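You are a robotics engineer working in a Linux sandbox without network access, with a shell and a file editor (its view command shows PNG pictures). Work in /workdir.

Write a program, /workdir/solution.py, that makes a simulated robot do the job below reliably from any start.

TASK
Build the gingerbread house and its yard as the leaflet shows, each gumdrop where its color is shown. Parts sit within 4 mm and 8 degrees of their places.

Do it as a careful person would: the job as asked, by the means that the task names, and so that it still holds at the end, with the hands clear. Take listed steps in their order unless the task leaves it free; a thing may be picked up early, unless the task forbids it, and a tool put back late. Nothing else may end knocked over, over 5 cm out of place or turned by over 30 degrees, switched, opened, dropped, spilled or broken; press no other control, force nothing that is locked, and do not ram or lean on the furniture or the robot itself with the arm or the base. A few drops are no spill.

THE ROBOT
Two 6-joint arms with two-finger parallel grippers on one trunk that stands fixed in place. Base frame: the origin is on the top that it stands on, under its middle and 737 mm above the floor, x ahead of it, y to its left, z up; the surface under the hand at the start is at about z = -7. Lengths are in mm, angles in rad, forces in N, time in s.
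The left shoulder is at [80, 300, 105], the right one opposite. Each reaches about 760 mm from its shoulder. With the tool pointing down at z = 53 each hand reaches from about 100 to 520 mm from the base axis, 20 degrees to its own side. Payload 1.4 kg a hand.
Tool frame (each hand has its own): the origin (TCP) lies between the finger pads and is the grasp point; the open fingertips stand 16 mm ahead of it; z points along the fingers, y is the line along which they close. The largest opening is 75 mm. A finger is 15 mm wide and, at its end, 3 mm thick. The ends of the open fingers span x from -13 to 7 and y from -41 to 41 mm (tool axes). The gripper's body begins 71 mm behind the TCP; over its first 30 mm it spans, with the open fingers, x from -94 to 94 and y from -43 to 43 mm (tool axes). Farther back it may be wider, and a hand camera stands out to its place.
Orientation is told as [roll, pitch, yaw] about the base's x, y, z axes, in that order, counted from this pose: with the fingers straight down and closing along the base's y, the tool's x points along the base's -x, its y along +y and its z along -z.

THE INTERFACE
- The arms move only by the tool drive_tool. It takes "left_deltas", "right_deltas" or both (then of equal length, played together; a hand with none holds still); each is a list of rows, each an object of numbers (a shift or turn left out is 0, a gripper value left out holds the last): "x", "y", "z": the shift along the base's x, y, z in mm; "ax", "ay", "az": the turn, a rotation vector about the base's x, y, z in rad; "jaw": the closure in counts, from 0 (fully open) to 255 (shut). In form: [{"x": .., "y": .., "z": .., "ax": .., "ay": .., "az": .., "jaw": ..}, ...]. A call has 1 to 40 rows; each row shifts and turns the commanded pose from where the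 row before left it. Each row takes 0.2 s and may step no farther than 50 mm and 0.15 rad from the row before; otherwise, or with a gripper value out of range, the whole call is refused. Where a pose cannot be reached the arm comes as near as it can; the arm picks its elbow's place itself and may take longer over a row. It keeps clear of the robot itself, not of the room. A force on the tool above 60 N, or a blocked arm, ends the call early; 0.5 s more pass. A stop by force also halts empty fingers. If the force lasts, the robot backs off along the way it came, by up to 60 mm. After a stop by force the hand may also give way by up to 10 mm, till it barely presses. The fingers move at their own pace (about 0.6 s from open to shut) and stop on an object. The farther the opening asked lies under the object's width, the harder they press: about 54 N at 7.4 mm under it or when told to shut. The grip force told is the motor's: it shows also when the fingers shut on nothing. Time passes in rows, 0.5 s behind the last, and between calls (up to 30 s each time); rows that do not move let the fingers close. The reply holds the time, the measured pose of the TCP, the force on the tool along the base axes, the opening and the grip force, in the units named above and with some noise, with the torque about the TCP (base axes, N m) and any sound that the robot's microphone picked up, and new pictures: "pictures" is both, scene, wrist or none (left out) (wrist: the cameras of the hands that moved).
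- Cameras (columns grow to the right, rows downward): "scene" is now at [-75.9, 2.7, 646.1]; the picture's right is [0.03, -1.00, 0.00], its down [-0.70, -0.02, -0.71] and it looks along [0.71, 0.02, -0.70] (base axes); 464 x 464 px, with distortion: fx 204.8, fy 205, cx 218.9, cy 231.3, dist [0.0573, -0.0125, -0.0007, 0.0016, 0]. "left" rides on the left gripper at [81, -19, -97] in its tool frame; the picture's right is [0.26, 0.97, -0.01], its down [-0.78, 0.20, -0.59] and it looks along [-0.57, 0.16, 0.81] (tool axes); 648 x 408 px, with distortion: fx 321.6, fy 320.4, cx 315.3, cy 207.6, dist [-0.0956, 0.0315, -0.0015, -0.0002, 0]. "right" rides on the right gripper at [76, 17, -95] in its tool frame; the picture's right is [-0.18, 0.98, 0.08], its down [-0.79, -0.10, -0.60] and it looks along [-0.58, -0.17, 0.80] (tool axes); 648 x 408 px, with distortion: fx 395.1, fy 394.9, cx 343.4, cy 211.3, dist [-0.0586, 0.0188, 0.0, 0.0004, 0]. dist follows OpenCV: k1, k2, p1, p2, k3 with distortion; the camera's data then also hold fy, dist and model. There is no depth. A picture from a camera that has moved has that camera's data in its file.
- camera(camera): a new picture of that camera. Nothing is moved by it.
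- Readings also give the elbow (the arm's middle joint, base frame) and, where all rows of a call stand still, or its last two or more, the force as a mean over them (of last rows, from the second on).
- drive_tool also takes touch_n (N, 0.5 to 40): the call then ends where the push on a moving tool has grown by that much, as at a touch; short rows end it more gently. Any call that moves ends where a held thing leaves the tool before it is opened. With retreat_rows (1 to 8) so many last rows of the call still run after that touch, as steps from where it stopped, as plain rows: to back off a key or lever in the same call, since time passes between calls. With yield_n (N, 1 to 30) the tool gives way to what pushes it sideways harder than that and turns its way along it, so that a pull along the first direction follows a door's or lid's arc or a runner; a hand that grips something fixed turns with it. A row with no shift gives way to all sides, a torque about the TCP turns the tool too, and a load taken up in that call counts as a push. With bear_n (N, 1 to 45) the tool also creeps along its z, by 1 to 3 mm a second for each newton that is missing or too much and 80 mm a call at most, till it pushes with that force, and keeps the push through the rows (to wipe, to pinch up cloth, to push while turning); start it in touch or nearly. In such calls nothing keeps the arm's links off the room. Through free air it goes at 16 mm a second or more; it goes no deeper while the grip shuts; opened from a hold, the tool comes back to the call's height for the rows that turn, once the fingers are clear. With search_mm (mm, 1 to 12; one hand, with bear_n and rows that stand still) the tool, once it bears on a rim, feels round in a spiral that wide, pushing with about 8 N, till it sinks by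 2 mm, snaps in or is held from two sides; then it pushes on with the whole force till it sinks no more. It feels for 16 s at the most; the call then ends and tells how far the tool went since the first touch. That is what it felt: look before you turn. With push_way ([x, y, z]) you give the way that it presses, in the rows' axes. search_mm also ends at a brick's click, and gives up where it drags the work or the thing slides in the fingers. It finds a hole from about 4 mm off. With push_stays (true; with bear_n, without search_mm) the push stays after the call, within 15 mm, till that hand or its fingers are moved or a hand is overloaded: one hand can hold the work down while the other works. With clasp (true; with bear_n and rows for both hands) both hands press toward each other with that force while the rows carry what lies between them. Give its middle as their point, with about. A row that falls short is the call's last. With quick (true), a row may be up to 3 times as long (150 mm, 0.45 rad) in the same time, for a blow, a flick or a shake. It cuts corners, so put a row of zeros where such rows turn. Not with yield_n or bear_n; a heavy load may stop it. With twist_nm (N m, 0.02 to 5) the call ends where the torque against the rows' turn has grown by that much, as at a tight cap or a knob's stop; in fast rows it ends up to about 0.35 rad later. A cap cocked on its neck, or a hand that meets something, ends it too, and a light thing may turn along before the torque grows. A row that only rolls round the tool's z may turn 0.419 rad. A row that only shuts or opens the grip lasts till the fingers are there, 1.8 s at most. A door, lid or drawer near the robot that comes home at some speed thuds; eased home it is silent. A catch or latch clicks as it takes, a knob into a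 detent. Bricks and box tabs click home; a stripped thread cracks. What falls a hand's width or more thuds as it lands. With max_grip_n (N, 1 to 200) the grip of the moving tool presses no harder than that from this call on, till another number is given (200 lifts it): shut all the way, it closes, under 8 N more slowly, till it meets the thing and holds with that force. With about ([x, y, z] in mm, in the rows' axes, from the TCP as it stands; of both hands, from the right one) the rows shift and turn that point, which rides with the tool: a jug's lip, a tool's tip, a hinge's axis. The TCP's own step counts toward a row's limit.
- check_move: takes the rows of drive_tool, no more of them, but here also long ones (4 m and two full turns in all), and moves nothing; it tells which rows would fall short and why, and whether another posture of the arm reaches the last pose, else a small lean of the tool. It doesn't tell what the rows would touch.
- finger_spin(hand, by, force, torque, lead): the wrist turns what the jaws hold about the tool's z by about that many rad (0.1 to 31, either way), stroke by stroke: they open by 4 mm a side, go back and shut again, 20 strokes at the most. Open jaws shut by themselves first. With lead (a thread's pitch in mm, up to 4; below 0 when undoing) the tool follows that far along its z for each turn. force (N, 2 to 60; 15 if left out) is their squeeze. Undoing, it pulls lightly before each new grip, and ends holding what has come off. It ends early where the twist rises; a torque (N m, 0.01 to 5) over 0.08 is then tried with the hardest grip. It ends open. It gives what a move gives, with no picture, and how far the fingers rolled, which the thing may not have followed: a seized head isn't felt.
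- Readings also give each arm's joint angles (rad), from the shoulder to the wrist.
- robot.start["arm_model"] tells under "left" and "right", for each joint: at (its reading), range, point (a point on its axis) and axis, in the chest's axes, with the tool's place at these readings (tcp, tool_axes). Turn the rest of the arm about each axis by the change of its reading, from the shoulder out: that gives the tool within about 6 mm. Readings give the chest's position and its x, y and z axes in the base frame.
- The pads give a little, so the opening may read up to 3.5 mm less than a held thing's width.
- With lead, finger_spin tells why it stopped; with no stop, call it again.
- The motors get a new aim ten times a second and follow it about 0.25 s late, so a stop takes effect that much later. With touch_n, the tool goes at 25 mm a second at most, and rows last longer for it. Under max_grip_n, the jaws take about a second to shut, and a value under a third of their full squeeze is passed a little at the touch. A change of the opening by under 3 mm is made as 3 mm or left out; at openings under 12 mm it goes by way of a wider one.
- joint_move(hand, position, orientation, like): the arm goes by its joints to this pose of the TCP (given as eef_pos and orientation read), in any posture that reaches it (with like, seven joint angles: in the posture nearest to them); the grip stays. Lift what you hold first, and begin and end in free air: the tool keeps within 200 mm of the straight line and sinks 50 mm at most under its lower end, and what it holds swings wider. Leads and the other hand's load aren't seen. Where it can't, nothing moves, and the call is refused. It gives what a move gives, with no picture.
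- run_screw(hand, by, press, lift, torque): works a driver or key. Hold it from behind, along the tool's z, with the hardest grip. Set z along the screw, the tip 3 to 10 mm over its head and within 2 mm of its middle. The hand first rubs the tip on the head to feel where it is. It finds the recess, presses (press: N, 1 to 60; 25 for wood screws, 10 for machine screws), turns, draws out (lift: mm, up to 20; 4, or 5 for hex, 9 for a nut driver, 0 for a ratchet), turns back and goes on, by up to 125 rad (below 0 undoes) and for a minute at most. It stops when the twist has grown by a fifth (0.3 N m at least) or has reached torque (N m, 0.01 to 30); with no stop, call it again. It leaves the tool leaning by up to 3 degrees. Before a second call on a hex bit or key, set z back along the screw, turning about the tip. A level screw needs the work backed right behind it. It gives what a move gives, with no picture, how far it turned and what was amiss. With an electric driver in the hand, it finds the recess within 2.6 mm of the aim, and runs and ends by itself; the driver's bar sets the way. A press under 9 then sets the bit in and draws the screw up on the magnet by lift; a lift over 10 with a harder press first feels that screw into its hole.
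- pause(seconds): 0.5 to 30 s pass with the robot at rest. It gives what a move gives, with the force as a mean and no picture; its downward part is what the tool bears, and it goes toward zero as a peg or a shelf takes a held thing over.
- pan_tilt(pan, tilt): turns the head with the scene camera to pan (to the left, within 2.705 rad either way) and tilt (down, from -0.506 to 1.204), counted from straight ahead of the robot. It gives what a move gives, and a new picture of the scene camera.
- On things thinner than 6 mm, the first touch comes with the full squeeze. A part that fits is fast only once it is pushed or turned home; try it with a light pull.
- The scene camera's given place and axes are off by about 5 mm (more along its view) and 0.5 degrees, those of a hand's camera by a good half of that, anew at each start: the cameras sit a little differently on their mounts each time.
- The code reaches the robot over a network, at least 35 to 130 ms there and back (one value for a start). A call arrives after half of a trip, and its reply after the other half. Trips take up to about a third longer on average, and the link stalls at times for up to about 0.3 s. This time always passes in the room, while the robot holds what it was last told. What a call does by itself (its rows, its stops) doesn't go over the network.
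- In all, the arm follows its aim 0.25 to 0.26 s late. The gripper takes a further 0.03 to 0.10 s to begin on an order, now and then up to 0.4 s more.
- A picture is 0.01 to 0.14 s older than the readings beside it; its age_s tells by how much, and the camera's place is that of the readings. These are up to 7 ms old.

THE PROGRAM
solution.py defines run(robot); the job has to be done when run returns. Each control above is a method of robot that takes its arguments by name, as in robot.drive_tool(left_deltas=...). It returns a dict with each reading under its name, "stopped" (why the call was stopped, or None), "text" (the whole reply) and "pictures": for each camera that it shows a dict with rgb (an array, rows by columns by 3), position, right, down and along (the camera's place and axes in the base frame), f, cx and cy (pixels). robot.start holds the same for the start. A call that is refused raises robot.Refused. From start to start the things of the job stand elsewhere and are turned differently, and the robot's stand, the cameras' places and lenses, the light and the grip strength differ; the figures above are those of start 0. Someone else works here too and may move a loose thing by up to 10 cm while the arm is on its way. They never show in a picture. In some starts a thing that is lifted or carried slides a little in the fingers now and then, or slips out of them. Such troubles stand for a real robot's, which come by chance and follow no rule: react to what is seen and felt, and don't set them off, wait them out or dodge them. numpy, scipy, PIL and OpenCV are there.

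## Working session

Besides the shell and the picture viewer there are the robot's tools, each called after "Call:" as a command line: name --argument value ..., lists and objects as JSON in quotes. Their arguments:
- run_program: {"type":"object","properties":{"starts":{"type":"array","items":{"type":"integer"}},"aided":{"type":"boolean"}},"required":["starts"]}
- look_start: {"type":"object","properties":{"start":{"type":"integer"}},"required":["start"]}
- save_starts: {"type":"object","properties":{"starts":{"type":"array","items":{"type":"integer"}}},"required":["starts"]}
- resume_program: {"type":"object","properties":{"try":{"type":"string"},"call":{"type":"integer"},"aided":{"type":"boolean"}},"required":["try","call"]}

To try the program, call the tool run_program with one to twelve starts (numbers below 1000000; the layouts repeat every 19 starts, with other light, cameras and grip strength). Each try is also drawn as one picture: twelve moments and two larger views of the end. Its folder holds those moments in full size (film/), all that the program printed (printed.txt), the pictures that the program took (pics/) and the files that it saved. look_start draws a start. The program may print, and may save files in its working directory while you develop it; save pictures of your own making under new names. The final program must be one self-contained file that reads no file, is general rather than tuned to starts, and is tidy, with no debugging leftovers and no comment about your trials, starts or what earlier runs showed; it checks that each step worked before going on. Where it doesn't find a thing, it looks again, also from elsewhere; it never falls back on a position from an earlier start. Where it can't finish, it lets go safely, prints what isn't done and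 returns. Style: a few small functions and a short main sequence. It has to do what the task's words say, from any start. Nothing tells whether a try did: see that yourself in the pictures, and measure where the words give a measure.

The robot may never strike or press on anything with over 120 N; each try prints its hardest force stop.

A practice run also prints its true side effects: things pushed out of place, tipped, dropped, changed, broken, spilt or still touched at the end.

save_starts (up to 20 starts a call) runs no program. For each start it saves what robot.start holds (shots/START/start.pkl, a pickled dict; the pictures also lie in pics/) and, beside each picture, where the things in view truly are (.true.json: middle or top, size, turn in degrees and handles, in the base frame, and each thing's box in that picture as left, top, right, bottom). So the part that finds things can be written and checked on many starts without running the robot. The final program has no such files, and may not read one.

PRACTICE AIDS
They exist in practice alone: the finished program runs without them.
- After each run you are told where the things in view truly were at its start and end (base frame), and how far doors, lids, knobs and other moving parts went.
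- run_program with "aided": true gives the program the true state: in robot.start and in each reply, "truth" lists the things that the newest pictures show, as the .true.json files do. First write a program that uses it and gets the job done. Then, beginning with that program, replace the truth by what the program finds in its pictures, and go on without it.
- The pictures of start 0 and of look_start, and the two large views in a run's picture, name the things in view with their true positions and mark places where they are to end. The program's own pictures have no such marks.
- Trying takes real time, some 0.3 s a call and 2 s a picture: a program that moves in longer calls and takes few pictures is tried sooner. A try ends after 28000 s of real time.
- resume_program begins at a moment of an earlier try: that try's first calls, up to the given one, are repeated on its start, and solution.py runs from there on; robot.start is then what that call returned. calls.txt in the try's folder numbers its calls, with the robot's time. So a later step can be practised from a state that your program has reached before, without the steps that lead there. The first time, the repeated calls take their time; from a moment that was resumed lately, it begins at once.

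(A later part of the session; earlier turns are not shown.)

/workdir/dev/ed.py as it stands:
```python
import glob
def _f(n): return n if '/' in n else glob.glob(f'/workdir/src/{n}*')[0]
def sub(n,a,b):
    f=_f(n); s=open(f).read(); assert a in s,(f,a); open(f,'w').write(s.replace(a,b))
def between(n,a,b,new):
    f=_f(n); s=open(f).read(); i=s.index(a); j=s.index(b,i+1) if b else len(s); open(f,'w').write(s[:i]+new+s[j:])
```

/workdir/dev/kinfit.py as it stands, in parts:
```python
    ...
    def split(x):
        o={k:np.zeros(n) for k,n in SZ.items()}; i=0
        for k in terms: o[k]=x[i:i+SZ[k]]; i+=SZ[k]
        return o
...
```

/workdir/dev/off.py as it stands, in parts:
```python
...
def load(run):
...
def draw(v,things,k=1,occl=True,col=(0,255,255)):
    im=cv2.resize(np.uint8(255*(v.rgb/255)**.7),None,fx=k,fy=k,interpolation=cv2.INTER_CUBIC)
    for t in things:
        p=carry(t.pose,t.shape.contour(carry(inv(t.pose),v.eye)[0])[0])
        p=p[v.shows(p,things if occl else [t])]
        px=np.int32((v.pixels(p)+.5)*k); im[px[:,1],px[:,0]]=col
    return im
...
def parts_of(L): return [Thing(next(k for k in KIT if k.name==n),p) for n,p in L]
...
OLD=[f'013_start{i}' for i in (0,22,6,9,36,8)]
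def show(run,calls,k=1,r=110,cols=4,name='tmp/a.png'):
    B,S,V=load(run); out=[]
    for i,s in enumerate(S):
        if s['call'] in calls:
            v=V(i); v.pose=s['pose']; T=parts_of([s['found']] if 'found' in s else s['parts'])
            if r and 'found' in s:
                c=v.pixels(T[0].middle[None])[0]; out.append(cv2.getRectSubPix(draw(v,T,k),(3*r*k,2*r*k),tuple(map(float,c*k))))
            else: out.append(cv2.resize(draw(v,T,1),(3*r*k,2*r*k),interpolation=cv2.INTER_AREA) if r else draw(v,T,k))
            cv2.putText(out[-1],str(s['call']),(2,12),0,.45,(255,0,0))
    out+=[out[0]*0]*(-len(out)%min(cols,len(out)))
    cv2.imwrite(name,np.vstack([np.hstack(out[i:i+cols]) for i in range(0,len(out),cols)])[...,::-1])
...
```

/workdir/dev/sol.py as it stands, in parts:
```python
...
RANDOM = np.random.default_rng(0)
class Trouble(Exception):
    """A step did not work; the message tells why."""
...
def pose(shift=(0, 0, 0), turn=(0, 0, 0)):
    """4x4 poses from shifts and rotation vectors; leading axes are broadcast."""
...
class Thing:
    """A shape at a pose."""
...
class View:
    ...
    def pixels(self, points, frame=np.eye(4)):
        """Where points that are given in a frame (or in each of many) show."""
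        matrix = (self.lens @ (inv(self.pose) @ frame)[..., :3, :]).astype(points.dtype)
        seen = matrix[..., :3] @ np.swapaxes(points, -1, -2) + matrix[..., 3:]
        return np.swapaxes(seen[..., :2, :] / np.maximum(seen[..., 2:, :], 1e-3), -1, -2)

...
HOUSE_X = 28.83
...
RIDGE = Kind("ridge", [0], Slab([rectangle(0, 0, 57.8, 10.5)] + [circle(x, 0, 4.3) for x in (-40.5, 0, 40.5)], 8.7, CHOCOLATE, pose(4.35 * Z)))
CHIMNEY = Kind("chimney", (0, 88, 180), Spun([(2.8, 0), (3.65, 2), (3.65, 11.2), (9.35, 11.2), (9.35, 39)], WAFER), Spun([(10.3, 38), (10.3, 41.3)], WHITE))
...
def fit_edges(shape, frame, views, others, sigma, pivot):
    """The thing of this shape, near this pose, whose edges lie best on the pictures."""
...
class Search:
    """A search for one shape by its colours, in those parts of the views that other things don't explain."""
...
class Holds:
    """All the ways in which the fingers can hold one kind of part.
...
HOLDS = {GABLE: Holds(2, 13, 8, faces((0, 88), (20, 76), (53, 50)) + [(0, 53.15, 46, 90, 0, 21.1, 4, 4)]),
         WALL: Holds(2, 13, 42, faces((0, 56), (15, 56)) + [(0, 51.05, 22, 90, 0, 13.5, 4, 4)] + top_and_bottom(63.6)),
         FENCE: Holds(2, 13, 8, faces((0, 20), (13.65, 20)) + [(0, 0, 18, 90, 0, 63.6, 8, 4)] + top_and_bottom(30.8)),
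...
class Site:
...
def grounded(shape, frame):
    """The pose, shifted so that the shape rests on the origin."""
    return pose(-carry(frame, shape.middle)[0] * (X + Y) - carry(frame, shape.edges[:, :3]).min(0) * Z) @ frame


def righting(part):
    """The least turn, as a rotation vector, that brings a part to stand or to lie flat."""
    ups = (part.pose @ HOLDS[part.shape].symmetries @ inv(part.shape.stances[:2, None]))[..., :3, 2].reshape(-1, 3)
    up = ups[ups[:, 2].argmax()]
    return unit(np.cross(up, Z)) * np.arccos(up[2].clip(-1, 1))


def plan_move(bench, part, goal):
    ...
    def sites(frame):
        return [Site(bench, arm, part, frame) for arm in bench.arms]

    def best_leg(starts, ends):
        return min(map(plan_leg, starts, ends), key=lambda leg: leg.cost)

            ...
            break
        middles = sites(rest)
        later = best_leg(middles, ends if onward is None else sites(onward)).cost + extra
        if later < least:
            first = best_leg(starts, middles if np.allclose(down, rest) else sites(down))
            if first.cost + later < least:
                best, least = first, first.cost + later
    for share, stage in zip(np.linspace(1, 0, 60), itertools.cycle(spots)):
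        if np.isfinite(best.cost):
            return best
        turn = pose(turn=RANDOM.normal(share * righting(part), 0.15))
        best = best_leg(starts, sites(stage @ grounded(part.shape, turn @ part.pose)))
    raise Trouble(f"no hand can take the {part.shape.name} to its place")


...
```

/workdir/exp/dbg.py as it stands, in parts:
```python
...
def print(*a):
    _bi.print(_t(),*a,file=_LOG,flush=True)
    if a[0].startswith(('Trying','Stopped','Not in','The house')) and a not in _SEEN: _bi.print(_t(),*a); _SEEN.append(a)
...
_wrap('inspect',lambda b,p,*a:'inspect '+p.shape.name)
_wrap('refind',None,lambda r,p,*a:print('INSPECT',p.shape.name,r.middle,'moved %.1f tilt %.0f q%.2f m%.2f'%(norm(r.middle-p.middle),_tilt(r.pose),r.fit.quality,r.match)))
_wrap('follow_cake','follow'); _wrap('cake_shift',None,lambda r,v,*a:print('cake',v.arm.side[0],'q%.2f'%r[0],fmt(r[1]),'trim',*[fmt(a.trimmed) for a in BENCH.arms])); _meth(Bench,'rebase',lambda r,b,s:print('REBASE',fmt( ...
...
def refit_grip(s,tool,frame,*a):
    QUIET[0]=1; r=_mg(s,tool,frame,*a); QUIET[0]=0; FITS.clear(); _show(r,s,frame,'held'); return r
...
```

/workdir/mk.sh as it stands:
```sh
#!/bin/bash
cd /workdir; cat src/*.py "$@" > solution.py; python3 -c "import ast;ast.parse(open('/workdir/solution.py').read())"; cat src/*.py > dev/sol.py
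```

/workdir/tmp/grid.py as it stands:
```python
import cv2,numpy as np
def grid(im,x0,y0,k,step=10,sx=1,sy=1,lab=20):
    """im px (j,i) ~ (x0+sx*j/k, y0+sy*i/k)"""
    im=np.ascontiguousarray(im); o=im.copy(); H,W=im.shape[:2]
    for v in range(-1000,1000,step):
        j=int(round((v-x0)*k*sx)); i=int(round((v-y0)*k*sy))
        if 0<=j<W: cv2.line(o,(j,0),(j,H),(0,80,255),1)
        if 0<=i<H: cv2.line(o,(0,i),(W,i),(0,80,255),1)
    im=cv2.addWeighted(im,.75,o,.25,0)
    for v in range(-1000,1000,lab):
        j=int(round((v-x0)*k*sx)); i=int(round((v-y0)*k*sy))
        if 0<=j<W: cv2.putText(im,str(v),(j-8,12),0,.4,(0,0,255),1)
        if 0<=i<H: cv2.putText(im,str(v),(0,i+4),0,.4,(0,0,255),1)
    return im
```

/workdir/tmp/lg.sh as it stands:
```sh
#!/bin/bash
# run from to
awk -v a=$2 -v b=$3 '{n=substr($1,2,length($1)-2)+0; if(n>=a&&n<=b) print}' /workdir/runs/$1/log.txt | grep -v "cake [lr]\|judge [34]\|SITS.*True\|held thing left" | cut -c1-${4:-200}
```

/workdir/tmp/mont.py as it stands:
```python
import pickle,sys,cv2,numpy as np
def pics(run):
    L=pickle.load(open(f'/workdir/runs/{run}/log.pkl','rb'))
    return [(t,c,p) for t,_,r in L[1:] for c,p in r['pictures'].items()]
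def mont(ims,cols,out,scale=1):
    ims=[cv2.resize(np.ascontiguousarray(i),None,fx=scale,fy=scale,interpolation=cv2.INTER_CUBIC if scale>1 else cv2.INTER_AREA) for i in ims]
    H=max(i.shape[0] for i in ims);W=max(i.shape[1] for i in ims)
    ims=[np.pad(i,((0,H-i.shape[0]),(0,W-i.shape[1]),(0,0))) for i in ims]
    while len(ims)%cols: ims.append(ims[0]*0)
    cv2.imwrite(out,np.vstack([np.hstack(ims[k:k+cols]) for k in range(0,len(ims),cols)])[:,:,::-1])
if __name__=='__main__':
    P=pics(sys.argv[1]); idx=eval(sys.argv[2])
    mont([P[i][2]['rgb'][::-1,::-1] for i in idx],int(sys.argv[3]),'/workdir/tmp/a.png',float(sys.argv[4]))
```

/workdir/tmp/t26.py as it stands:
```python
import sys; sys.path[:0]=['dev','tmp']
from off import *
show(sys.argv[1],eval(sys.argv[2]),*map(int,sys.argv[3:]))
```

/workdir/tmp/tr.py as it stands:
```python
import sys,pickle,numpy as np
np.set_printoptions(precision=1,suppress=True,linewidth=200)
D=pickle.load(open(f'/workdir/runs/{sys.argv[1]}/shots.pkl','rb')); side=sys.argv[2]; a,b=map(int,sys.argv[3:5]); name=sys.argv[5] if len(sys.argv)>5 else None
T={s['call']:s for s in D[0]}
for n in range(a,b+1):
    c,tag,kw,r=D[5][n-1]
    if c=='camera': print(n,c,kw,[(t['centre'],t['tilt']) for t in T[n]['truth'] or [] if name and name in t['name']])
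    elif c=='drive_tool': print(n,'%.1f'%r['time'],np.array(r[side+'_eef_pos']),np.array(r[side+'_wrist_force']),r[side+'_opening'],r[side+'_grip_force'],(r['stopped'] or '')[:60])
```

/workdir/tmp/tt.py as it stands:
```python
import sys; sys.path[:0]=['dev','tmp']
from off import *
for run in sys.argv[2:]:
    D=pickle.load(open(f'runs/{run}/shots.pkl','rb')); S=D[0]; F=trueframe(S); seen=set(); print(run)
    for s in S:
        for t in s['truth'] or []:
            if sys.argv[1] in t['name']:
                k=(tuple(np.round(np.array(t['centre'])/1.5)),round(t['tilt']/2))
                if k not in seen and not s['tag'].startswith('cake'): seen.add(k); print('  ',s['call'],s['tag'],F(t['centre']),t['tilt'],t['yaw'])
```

```bash
cd /workdir && export OMP_NUM_THREADS=1; ./mk.sh exp/dbg.py; cat > tmp/t62.py <<'E'
import sys,re,glob; sys.path[:0]=['dev','tmp']
from off import *
# cache of chimney hover pairs
out=[]
for run in sys.argv[2:]:
    B,S,V=load(run); L=open(f'runs/{run}/log.txt').read().split('\n')
    low=[(int(l[1:l.index(']')]),l.count('W')) for l in L if ' lower ' in l]
    held={int(l[1:l.index(']')]) for l in L if ' held 2' in l}
    I=[i for i,s in enumerate(S) if s['tag']=='put chimney' and s['call'] in held]
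    for i in I:
        vs=[]
        for j in (i-1,i):
            v=V(j); v.pose=S[j]['pose']; mount=v.arm.mount; del v.arm; v.mount=mount; vs.append(v)
        nxt=S[i+1]['call']; res=[w for c,w in low if S[i]['call']<c<nxt]
        tr={t['name'].split()[-1]:(t['centre'],t['tilt']) for j in (i-1,i) for t in S[j]['truth'] or [] if t['name'].split()[-1] in('ridge','chimney')}
        if S[i]['found'][1][2,3]>60: out.append(dict(run=run,call=S[i]['call'],views=vs,parts=S[i]['parts'],found=S[i]['found'],res=res,tr=tr))
pickle.dump(out,open(sys.argv[1],'wb'))
E
python3 tmp/t62.py tmp/c1.pkl 036_start{1,2,3,5,7,53} 034_start{1,2,3,4,9,53} & python3 tmp/t62.py tmp/c2.pkl 032_start{0,45,53,9} 031_start{50,6,43,53} 030_start{22,43,48,50}; wait
cat > tmp/t63.py <<'E'
import sys; sys.path[:0]=['dev','tmp']
from off import *
C=pickle.load(open('tmp/c1.pkl','rb'))+pickle.load(open('tmp/c2.pkl','rb'))
G=pose((HOUSE_X,0,96.1)); ims=[]
for c in C:
    if not c['res']: continue
    P=parts_of(c['parts']); ch=next(p for p in P if p.shape is CHIMNEY); rd=next(p for p in P if p.shape is RIDGE); O=[p for p in P if p is not ch]
    tool=c['views'][0].pose@inv(c['views'][0].mount); qs=[]
    for v in c['views']:
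        v.slack=.3
        t=fit_edges(RIDGE,G,[v],[p for p in P if p is not rd],(1.5,1.5,1,.01,.01,.01),G); qs.append('%.2f %s'%(t.fit.quality,(t.pose[:3,3]-G[:3,3]).round(1)))
        v.pose=pose(G[:3,3]-t.pose[:3,3])@v.pose; v.slack=.5
    f=refit_grip(Search(CHIMNEY,c['views'],O),tool,ch.pose,False)
    tr=c['tr']; d=np.subtract(tr['chimney'][0],tr['ridge'][0])[:2] if len(tr)==2 else None
    print(c['run'],c['call'],c['res'],'old',(c['found'][1][:3,3]-G[:3,3]).round(1),'new',(f.pose[:3,3]-G[:3,3]).round(1),'q%.2f m%.2f'%(f.fit.quality,f.match),'true',d,tr.get('chimney',[0,0])[1],*qs)
    if c['res'][0]:
        for v in c['views']:
            p=v.pixels(G[None,:3,3]+12*Z)[0]; ims.append(cv2.getRectSubPix(draw(v,[Thing(RIDGE,G),f],2),(240,200),tuple(map(float,p*2))))
ims+=[ims[0]*0]*(-len(ims)%6)
cv2.imwrite('tmp/a.png',np.vstack([np.hstack(ims[i:i+6]) for i in range(0,len(ims),6)])[...,::-1])
E
python3 tmp/t63.py
```

```text
036_start1 426 [0] old [ 0.2 -0.4 12.6] new [ 0.1 -0.3 11.6] q0.39 m0.22 true [-1.  1.] 1 0.58 [0.6 0.2 0.5] 0.61 [ 0.9 -0.1 -0.2]
036_start2 467 [0] old [ 0.3  0.1 12.6] new [-0.1  0.5 11.9] q0.35 m-0.26 true [-1.  0.] 0 0.59 [1.  0.  0.2] 0.60 [-0.1 -0.6  0.5]
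036_start3 430 [0] old [ 0.4 -0.3 11.9] new [-0.  -1.1 11.8] q0.62 m0.06 true [ 0. -1.] 1 0.64 [0.3 0.8 0.4] 0.64 [0.1 0.7 0.2]
036_start5 599 [0] old [ 0.  -0.7 12.6] new [-0.9 -1.3 12.7] q0.47 m0.11 true [ 0. -1.] 0 0.59 [0.8 0.4 0.2] 0.50 [-0.1  0.3 -0.4]
036_start7 452 [2] old [ 0.2 -0.3 14.5] new [ 0.1 -1.2 15.1] q0.33 m-0.37 true [ 1. -1.] 0 0.59 [-0.7  0.6  0. ] 0.43 [-1.7  1.3 -0.5]
036_start7 467 [2] old [-0.7 -1.7 13.8] new [ 0.7 -1.6 13. ] q0.25 m-0.40 true [ 1. -2.] 3 0.60 [-0.7  0.7  0.1] 0.44 [-1.8  1.4 -0.5]
036_start7 484 [2] old [ 0.9 -0.7  9.4] new [ 1.7 -0.3  9.8] q0.24 m-0.40 true [-1. -1.] 10 0.59 [-1.1 -0.6 -0.2] 0.45 [-1.7  0.7 -0.1]
036_start7 500 [2] old [-0.3 -0.9 12.6] new [-0.1 -1.3  8.4] q0.20 m-0.41 true [-3. -3.] 20 0.57 [-1.  -1.3 -0.4] 0.47 [-1.7  0.5  0. ]
036_start7 1087 [0] old [ 0.5 -0.5 12. ] new [ 0.1 -0.8 11.6] q0.33 m0.00 true [-1. -1.] 2 0.72 [0.1 0.1 0.3] 0.65 [1.3 0.6 0.5]
036_start53 444 [2] old [-0.4 -0.1 12.4] new [-0.2 -1.6 11.9] q0.47 m0.04 true [ 1. -1.] 1 0.69 [-0.3  1.7  0.5] 0.60 [-1.2  0.7 -0.1]
036_start53 456 [0] old [-0.1 -0.9 12.4] new [ 0.  -2.6 11.9] q0.48 m0.03 true [ 2. -2.] 0 0.69 [-0.1  2.   0.4] 0.61 [-1.1  0.6 -0. ]
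034_start1 440 [2] old [-0.2  0.2 12.7] new [-0.3  0.6 12.6] q0.45 m0.27 true [1. 2.] 1 0.59 [ 0.3 -0.4 -0. ] 0.64 [ 0.2 -1.6  0.9]
034_start1 454 [0] old [-0.5 -0.1 11.8] new [-0.4  0.1 11.7] q0.42 m0.24 true [1. 1.] 1 0.60 [ 0.2 -0.1 -0.1] 0.62 [ 0.2 -1.5  0.8]
034_start2 443 [0] old [-0.2  0.3 12.3] new [-1.1  0.2 12. ] q0.38 m0.01 true [-1.  0.] 2 0.57 [1.1 0.1 0.2] 0.57 [ 0.2  0.  -0.1]
034_start3 409 [0] old [ 0.   0.1 12.7] new [ 0.4 -0.5 12.9] q0.52 m0.03 true [0. 0.] 2 0.60 [-0.5  0.4  0.2] 0.80 [-0.3  0.2 -0.4]
034_start4 442 [0] old [-0.3 -0.5 11.9] new [ 0.4 -1.5 12. ] q0.44 m0.06 true [ 1. -1.] 0 0.64 [-1.   0.9  0.1] 0.62 [-1.   0.7 -0.6]
034_start9 456 [0] old [-0.  -0.7 11.9] new [-0.  -0.7 11.2] q0.36 m0.18 true [ 0. -1.] 1 0.58 [ 0.6  0.8 -0. ] 0.75 [ 0.3  0.1 -0.3]
034_start53 439 [0] old [ 0.3 -0.6 12.5] new [ 0.5 -0.9 12.7] q0.58 m-0.07 true [ 1. -1.] 1 0.67 [-0.5  0.1  0.1] 0.74 [-0.3  0.  -0.4]
032_start0 424 [0] old [-0.1  0.2 12.3] new [-0.2  0.7 12.3] q0.42 m-0.39 true [0. 1.] 1 0.51 [ 0.1 -0.6 -0.1] 0.65 [ 0.4 -0.6  0.5]
032_start45 423 [0] old [-0.3  0.1 12.4] new [-0.4  0.2 11.9] q0.43 m0.20 true [1. 1.] 1 0.61 [0.3 0.1 0.2] 0.69 [-0.  -0.9  0.5]
032_start53 417 [2] old [-0.1  0.  12.5] new [-0.1 -0.1 12.2] q0.45 m0.02 true [1. 1.] 0 0.65 [0.1 0.1 0.3] 0.57 [-0.9  0.4  0.1]
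032_start53 431 [0] old [ 0.4 -0.4 12.4] new [ 0.4 -1.  12.3] q0.47 m0.04 true [2. 0.] 0 0.68 [-0.1  0.5  0.2] 0.58 [-0.8  0.6 -0.2]
031_start50 421 [0] old [-0.2  0.1 11.7] new [ 0.3 -0.2 11.9] q0.47 m-0.19 true [ 1. -1.] 2 0.59 [-0.6  0.6 -0.4] 0.70 [-0.2  0.2 -0.1]
031_start6 395 [0] old [-0.1 -0.2 11.2] new [-0.  -0.4 11.5] q0.51 m0.01 true [0. 0.] 1 0.79 [-0.1  0.3 -0. ] 0.67 [-0.2  0.4 -0.1]
031_start43 440 [0] old [-0.1  0.3 12.4] new [-0.   0.4 12.7] q0.46 m-0.01 true [0. 0.] 0 0.58 [-0.2 -0.2  0. ] 0.69 [-0.3  0.2 -0.3]
031_start53 462 [2] old [ 0.4  0.5 12.8] new [ 1.5 -0.9 11.7] q0.57 m0.05 true [ 1. -1.] 1 0.69 [-0.5  2.2  0.2] 0.51 [ 0.1  1.3 -0.1]
031_start53 481 [1] old [-0.5 -0.8 12.3] new [-0.  -2.5 11.8] q0.55 m0.04 true [ 0. -3.] 2 0.68 [-0.2  2.2  0.2] 0.57 [ 0.1  1.5 -0. ]
030_start22 395 [0] old [6.7 1.6 9.6] new [ 5.9  0.9 10.3] q0.33 m-0.03 true [4. 0.] 3 0.57 [-0.   1.1 -0. ] 0.48 [ 0.7  0.  -0.3]
030_start22 431 [2] old [-0.7  0.1 12.3] new [-0.3 -0.1 11.3] q0.48 m0.10 true [-7.  1.] 1 0.49 [0.  0.2 1.2] 0.47 [-0.4  0.4  0.3]
030_start22 447 [2] old [-0.2 -0.1 12.3] new [-0.8  0.7 11.2] q0.43 m0.11 true [-2.  1.] 1 0.52 [0.3 0.3 0.9] 0.62 [1.9 0.2 0.5]
030_start43 424 [0] old [ 0.1  0.  12.1] new [-0.2 -0.2 12.3] q0.37 m0.00 true [0. 0.] 1 0.57 [-0.1  0.3  0.3] 0.52 [ 0.1  0.2 -0.3]
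030_start48 399 [0] old [ 0.5  0.6 11.4] new [-0.6  0.2 10.5] q0.42 m0.10 true [-1.  0.] 1 0.56 [1.5 0.7 0.3] 0.58 [ 0.9  0.5 -0.1]
```

View /workdir/tmp/a.png

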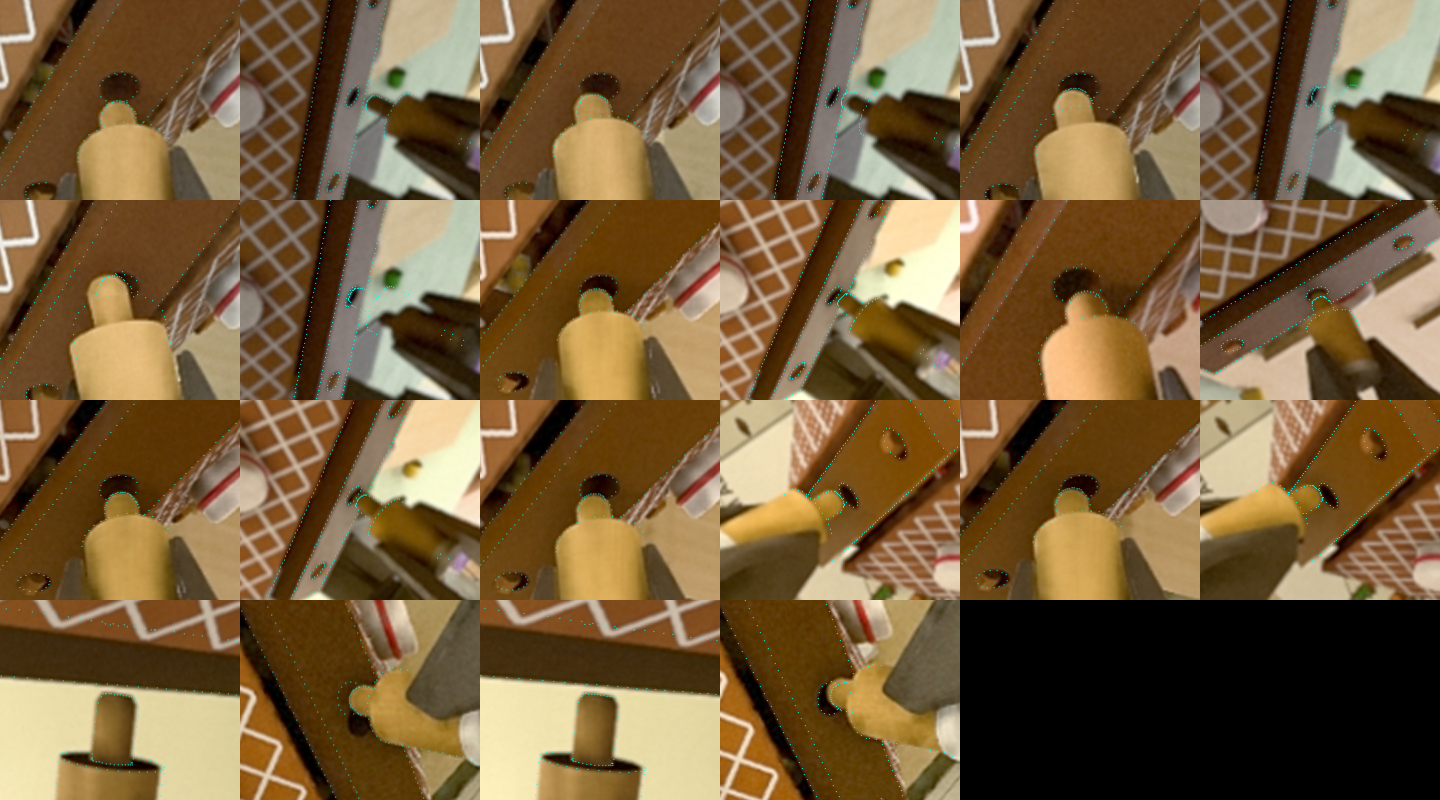

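```bash
cd /workdir && export OMP_NUM_THREADS=1; python3 tmp/tr.py 036_start5 left 198 212 "gable" | cut -c1-200; grep "^\[20[0-9]\]" runs/036_start5/log.txt | cut -c1-500; python3 tmp/tt.py gable 036_start5 | head -24; python3 tmp/tt.py wall 036_start5 | head; python3 tmp/t26.py 036_start5 "[205,206]" 1 0 2; cat tmp/t53.py; python3 tmp/t53.py 036_start3 313 roof 5 -60,-239
```

```text
198 419.9 [342.2 202.8  69.4] [ 0.6 -0.1 -0.4] 5.0 13.1 
199 421.0 [342.2 203.   80.8] [ 0.8 -0.2 -1. ] 5.0 13.2 
200 422.4 [341.1 203.6  93.6] [ 0.1  0.  -1.6] 5.0 12.9 
201 431.9 [364.4 -58.9 196.8] [-0.1  1.1 -1.1] 5.0 13.1 
202 433.3 [376.6 -68.3 166.5] [-0.2 -0.4 -0.1] 5.0 13.6 
203 437.5 [376.6 -68.3 166.5] [-0.6 -0.2  0.1] 5.0 12.8 
205 camera {'camera': 'left'} [([420.0, -24.0, 69.0], 0), ([342.0, -28.0, 69.0], 0)]
206 camera {'camera': 'right'} [([420.0, -24.0, 69.0], 0), ([342.0, -28.0, 69.0], 0)]
207 440.2 [387.2 -69.2 140.6] [ 0.3 -0.8  3.5] 5.0 13.5 
208 444.2 [382.2 -68.1 135.9] [ 0.8 -0.7  1. ] 5.0 13.2 
209 454.9 [370.1 267.4  97.4] [ 0.  -0.6 -0.5] 5.0 13.8 
210 456.1 [370.7 269.1  97.2] [ 1.3 -0.4  0.2] 5.0 13.1 
211 457.3 [369.5 267.8  92.7] [0.5 0.4 0. ] 5.0 13.1 
212 458.5 [370.3 267.4  89.7] [ 0.2 -0.1 -0.4] 5.0 12.9 
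[206]    held 2 (-0.0 -0.9 2.2 | -0.0 0.1 0.0) q0.53 m0.13
[207] Trying again: the left hand doesn't get to its place.
036_start5
   46 survey [ 72.08 230.42  46.14] 0 93.0
   46 survey [125.52 226.31  46.14] 0 96.0
   114 put gable [69.16  0.43 61.59] 1 93.0
   117 put gable [69.1  -0.6  63.65] 1 93.0
   129 put gable [69.1  -0.6  53.35] 0 93.0
   155 put gable [-13.32   2.09  81.17] 1 93.0
   161 put gable [-10.29   0.88  64.68] 0 93.0
   168 put gable [-11.44  -1.12  65.71] 1 93.0
   180 put gable [-11.38  -0.09  53.35] 0 93.0
   222 follow [79.38 -1.19 53.35] 12 93.0
   222 follow [-1.03  0.35 53.35] 12 93.0
   270 put gable [69.27  2.49 77.05] 1 93.0
   277 put gable [68.07 -0.54 65.71] 0 93.0
   289 put gable [68.07 -0.54 53.35] 1 93.0
   290 put gable [70.13 -0.66 53.35] 1 93.0
   317 put gable [-12.35   1.    78.08] 1 93.0
   324 put gable [-10.41  -1.18  65.71] 0 93.0
   336 put gable [69.04 -1.63 53.35] 0 93.0
   336 put gable [-12.47  -1.06  53.35] 0 93.0
   525 put roof [69.16  0.43 53.35] 0 93.0
036_start5
   46 survey [-63.09 230.99  24.5 ] 0 93.0
   46 survey [  4.98 230.16  24.5 ] 0 93.0
   205 put wall [ 26.43 -42.52 118.27] 0 -177.0
   222 follow [ 36.43 292.34  24.5 ] 0 103.0
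   366 put wall [ 27.52 -41.55 127.54] 0 3.0
   371 put wall [ 28.61 -40.58  76.02] 0 3.0
   392 put wall [ 28.61 -40.58  31.71] 0 3.0
   417 put wall [ 28.02  38.93 122.39] 1 -177.0
   422 put wall [28.99 37.84 76.02] 0 -177.0
import sys; sys.path[:0]=['dev','tmp']
from off import *
run,call,name,gi=sys.argv[1],int(sys.argv[2]),sys.argv[3],int(sys.argv[4]); near=np.array(eval(sys.argv[5]))
B,S,V=load(run); B.parts=parts_of([s for s in S if s['call']>=call][0]['parts'])
for a in B.arms: a.joints=a.parked
part=min([p for p in B.parts if name in p.shape.name],key=lambda p:norm(p.middle[:2]-near)); goal=places(GUMDROPS)[gi].goal
print(part.pose, [a.base[:3,3] for a in B.arms]); H=HOLDS[part.shape]
for a in B.arms:
    s,e=Site(B,a,part,part.pose),Site(B,a,part,goal)
    f=np.isfinite(s.costs.min(1)); g=np.isfinite(e.costs.min(1)); print(a.side,'reach',f.sum(),g.sum(),(f&g).sum(),'lifts',s.lift[2,3],e.lift[2,3])
    if f.any(): c=s.full_costs(np.flatnonzero(f)); print('  start',np.isfinite(c).sum(),c.min())
    if (f&g).any(): r=np.flatnonzero(f&g); print('  both',s.full_costs(r).min(),e.full_costs(r).min())
t=time.time()
try: l=plan_move(B,part,goal); print(l.arm.side,l.cost,l.width,l.end[:3].ravel())
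except Trouble as e: print(e)
print(time.time()-t)
[[  -0.02    1.      0.    -59.06]
 [  -1.     -0.02    0.   -239.14]
 [   0.     -0.      1.      1.5 ]
 [   0.      0.      0.      1.  ]] [array([-290.43,  386.3 ,   92.54]), array([-214.17, -213.68,   92.97])]
left reach 274 564 44 lifts 25.0 25.0
  start 8 0.8288247047620743
  both inf 1.187698372784825
right reach 2672 2700 2104 lifts 25.0 25.0
  start 1292 0.07634854230900912
  both 0.07634854230900912 0.1478335504160389
right 0.7846984167681299 18.2 [  1.     0.     0.    28.83   0.     0.74  -0.67 -32.6    0.     0.67   0.74  76.  ]
1.9412956237792969
```

View /workdir/tmp/a.png

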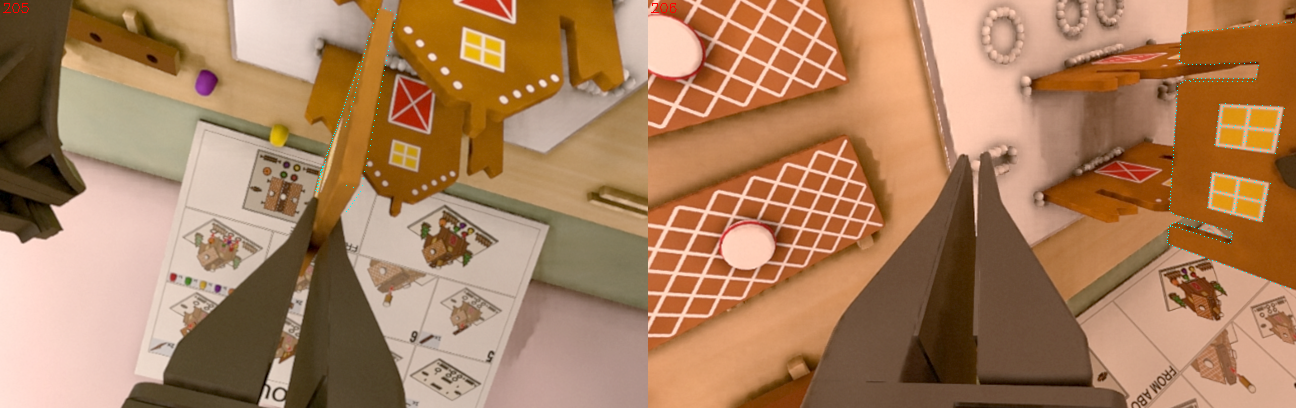

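```bash
cd /workdir && export OMP_NUM_THREADS=1; grep -n "HOUSE_X\|_AT" src/30_cake.py; cat src/10_geom.py | sed -n 1,75p; PYTHONPATH=dev python3 - <<'E'
from ed import *
sub('70','WALL: Holds(2, 13, 42,','WALL: Holds(2, 13, 72,')
sub('70','''        if np.isfinite(best.cost):
            return best
        turn = pose(turn=RANDOM.normal(share * righting(part), 0.15))
        best = best_leg(starts, sites(stage @ grounded(part.shape, turn @ part.pose)))
    raise Trouble(f"no hand can take the {part.shape.name} to its place")
''','''        if np.isinf(best.cost):
            turn = pose(turn=RANDOM.normal(share * righting(part), 0.15))
            best = best_leg(starts, sites(stage @ grounded(part.shape, turn @ part.pose)))
    if np.isinf(best.cost):
        raise Trouble(f"no hand can take the {part.shape.name} to its place")
    return best
''')
E
tmp/lg.sh 036_start53 425 572 150; python3 tmp/tr.py 036_start53 right 566 576
```

```text
5:HOUSE_X = 28.83
6:TREE_AT, FENCE_AT, PUMPKIN_AT = (28.83, 100.2), (-88.7, 78.95), (-43.45, -78.9)
7:GUMDROPS_AT = grid((-48.25, -84.85), (19.25, -19.25))
31:BEADS = ([groove(x, 0, 25.95, 12, 67.4) for x in GABLE_X] + [ring(*PUMPKIN_AT, 12.9, 17)]
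32:         + [ring(x, y, 11.5, 15) for x, y in GUMDROPS_AT]
33:         + [groove(TREE_AT[0], side * TREE_AT[1], 6.9, 4, 14.35) for side in (1, -1)]
34:         + [groove(FENCE_AT[0], side * FENCE_AT[1], 21.2, 10, 35.65) for side in (1, -1)])
# ---------------------------------------------------------------- geometry

def pose(shift=(0, 0, 0), turn=(0, 0, 0)):
    """4x4 poses from shifts and rotation vectors; leading axes are broadcast."""
    shift, turn = np.broadcast_arrays(np.array(shift, float), np.array(turn, float))
    out = np.tile(np.eye(4), shift.shape[:-1] + (1, 1))
    out[..., :3, :3] = Rotation.from_rotvec(turn.reshape(-1, 3).copy()).as_matrix().reshape(turn.shape + (3,))
    out[..., :3, 3] = shift
    return out


def turned(axis, angle):
    """Poses turned about a unit axis by each of the angles."""
    cross, angle = np.pad(np.cross(np.eye(3), axis), (0, 1)), np.asarray(angle)[..., None, None]
    return np.eye(4) + np.sin(angle) * cross + (1 - np.cos(angle)) * (cross @ cross)


def sized(frames, factor):
    """The same poses with their shifts multiplied by a factor."""
    frames = np.array(frames)
    frames[..., :3, 3] *= factor
    return frames


def twist(frame):
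    """Shift and rotation vector of poses, as six numbers each."""
    turn = Rotation.from_matrix(frame[..., :3, :3].reshape(-1, 3, 3)).as_rotvec()
    return np.concatenate([frame[..., :3, 3], turn.reshape(frame.shape[:-2] + (3,))], -1)


def step_between(start, end):
    """Shift and turn from one pose to another, in the axes that both are given in."""
    step = twist(end @ inv(start))
    step[..., :3] = end[..., :3, 3] - start[..., :3, 3]
    return step


def stepped(start, step):
    end = pose(turn=step[..., 3:]) @ start
    end[..., :3, 3] = start[..., :3, 3] + step[..., :3]
    return end


def carry(frame, points):
    """Points given in a frame (or in each of many), told in the frame's parent."""
    return np.atleast_2d(points) @ np.swapaxes(frame[..., :3, :3], -1, -2).copy() + frame[..., None, :3, 3]


def unit(vectors):
    return vectors / (norm(vectors, axis=-1, keepdims=True) + 1e-12)


def grid(*axes):
    """All combinations of the given values, one to a row."""
    return np.stack(np.meshgrid(*axes, indexing="ij"), -1).reshape(-1, len(axes)).astype(float)


def sample(image, pixels):
    """The image's values at pixel positions of any array shape."""
    count = pixels.size // 2
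    padded = np.zeros((count // 1024 + 1, 1024, 2), np.float32)
    padded.reshape(-1, 2)[:count].reshape(pixels.shape)[:] = pixels
    values = cv2.remap(image, padded, None, cv2.INTER_LINEAR, borderMode=cv2.BORDER_REPLICATE)
    return values.reshape((-1,) + image.shape[2:])[:count].reshape(pixels.shape[:-1] + image.shape[2:])


def solve(slopes, wanted, weights, sigma):
    """Weighted least squares with a prior of zero +- sigma; gives the answer and its information."""
    information = slopes.T @ (slopes * weights[:, None])
    prior = np.diag(np.asarray(sigma, float) ** -2)
    return np.linalg.solve(information + prior, slopes.T @ (weights * wanted)), information


def cheapest(costs, surcharge):
    """Index and value of the least cost plus surcharge; the surcharge is reckoned only where it can matter."""
[431]    grip True w18.8 18.4/4.8
[438]    held 2 (-1.6 -1.7 2.5 | -0.3 0.3 0.0) q0.52 m0.04
[444]    held 2 (-0.0 0.5 0.3 | -0.0 0.3 -0.0) q0.49 m0.05
[451]    lower 0.4,0.7,13.5/0 1.4,0.7,13.4/1 W1.7,1.2,13.1/0 1.7,1.2,13.1/4 W1.3,1.3,13.0/-0 0.9,1.1,13.0/0
[456]    held 2 (-0.1 -0.5 0.1 | -0.1 0.1 0.0) q0.48 m0.03
[461]    lower 0.1,0.4,12.1/2 0.7,-1.1,7.1/1 0.7,-0.0,2.3/-0 0.5,0.6,2.2/1
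[465]    judge 2 (-0.2 0.2 0.0 | 0.9 -0.8 0.1) q0.37 m0.27
[476]    grip False w18.8 17.4/0.1 16.4/0.1 15.4/0.0 14.4/0.1 13.4/0.0
[483] INSPECT fence [ 94.6 347.1   7.7] moved 1.0 tilt 0 q0.59 m0.64
[483]   PLAN left cost 0.6 to [-88.7  79.    0. ] hold [ 0.   1.5 32. ] tilts 0 0
[487]    judge 1 (-0.4 0.3 -0.0 | -0.0 0.0 -0.1) q0.56 m0.56
[496]    grip True w6.0 5.4/9.5
[504]    held 2 (-0.9 -0.1 0.4 | -0.3 -0.0 -0.0) q0.64 m0.66
[508]    held 2 (1.0 0.3 -0.6 | 0.2 -0.0 -0.0) q0.69 m0.69
[511]    held 2 (0.2 0.2 -0.1 | 0.2 -0.0 -0.0) q0.69 m0.68
[517]    lower 0.4,1.2,8.3/0 0.2,0.4,5.7/0 0.1,0.4,5.4/3 W0.2,-0.7,1.4/1 -0.1,-0.7,0.1/1
[521]    judge 2 (0.5 0.0 0.0 | 0.0 -1.1 -0.6) q0.62 m0.57
[528] INSPECT fence [118.3 365.9   7.7] moved 0.7 tilt 0 q0.59 m0.55
[528]   PLAN left cost 0.7 to [-88.7 -79.    0. ] hold [ 0.   3.6 31.6] tilts 10 10
[532]    judge 1 (-0.4 0.7 0.0 | -0.0 0.0 0.0) q0.56 m0.53
[538]    grip True w6.0 5.2/16.6
[547]    held 2 (0.4 0.5 2.8 | -1.5 -0.0 -0.0) q0.59 m0.67
[553]    held 2 (0.1 -0.6 -1.0 | 0.4 -0.0 -0.0) q0.65 m0.66
[559]    held 2 (-0.2 0.1 -0.5 | 0.1 -0.0 -0.0) q0.61 m0.67
[568]    lower -0.2,-0.4,7.5/2 -0.2,-0.2,6.4/0 W0.2,-0.8,4.9/0 0.0,-0.3,2.3/0 -0.0,-0.8,0.9/1
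[572]    judge 2 (0.6 0.1 -0.1 | -0.5 -1.8 -0.3) q0.59 m0.64
[572] Trying again: the right arm has no free way.
566 1075.2 [  49.  -183.   186.9] [1.2 0.2 0.2] 17.4 0.1 
567 1076.4 [  49.  -183.   186.9] [ 0.9 -0.5  0. ] 17.4 0.1 
568 1077.7 [  49.  -183.   186.9] [ 1.3 -0.1 -0.1] 17.4 0.0 
569 1078.7 [  49.  -183.   186.9] [ 1.4  0.9 -0.5] 17.4 0.0 
570 1081.0 [  49.  -183.   186.9] [1.2 0.3 0.8] 17.4 0.1 
571 camera {'camera': 'left'} []
572 camera {'camera': 'right'} []
573 1092.4 [  49.  -183.   186.9] [1.4 0.5 0.7] 17.4 0.0 
574 1096.8 [ 318.2 -339.7  278.8] [ 0.3  0.8 -0.3] 17.4 0.0 
575 1101.7 [ 318.2 -339.7  278.8] [-0.3 -0.2 -0.1] 17.4 0.0 
576 camera {'camera': 'left'} []
```

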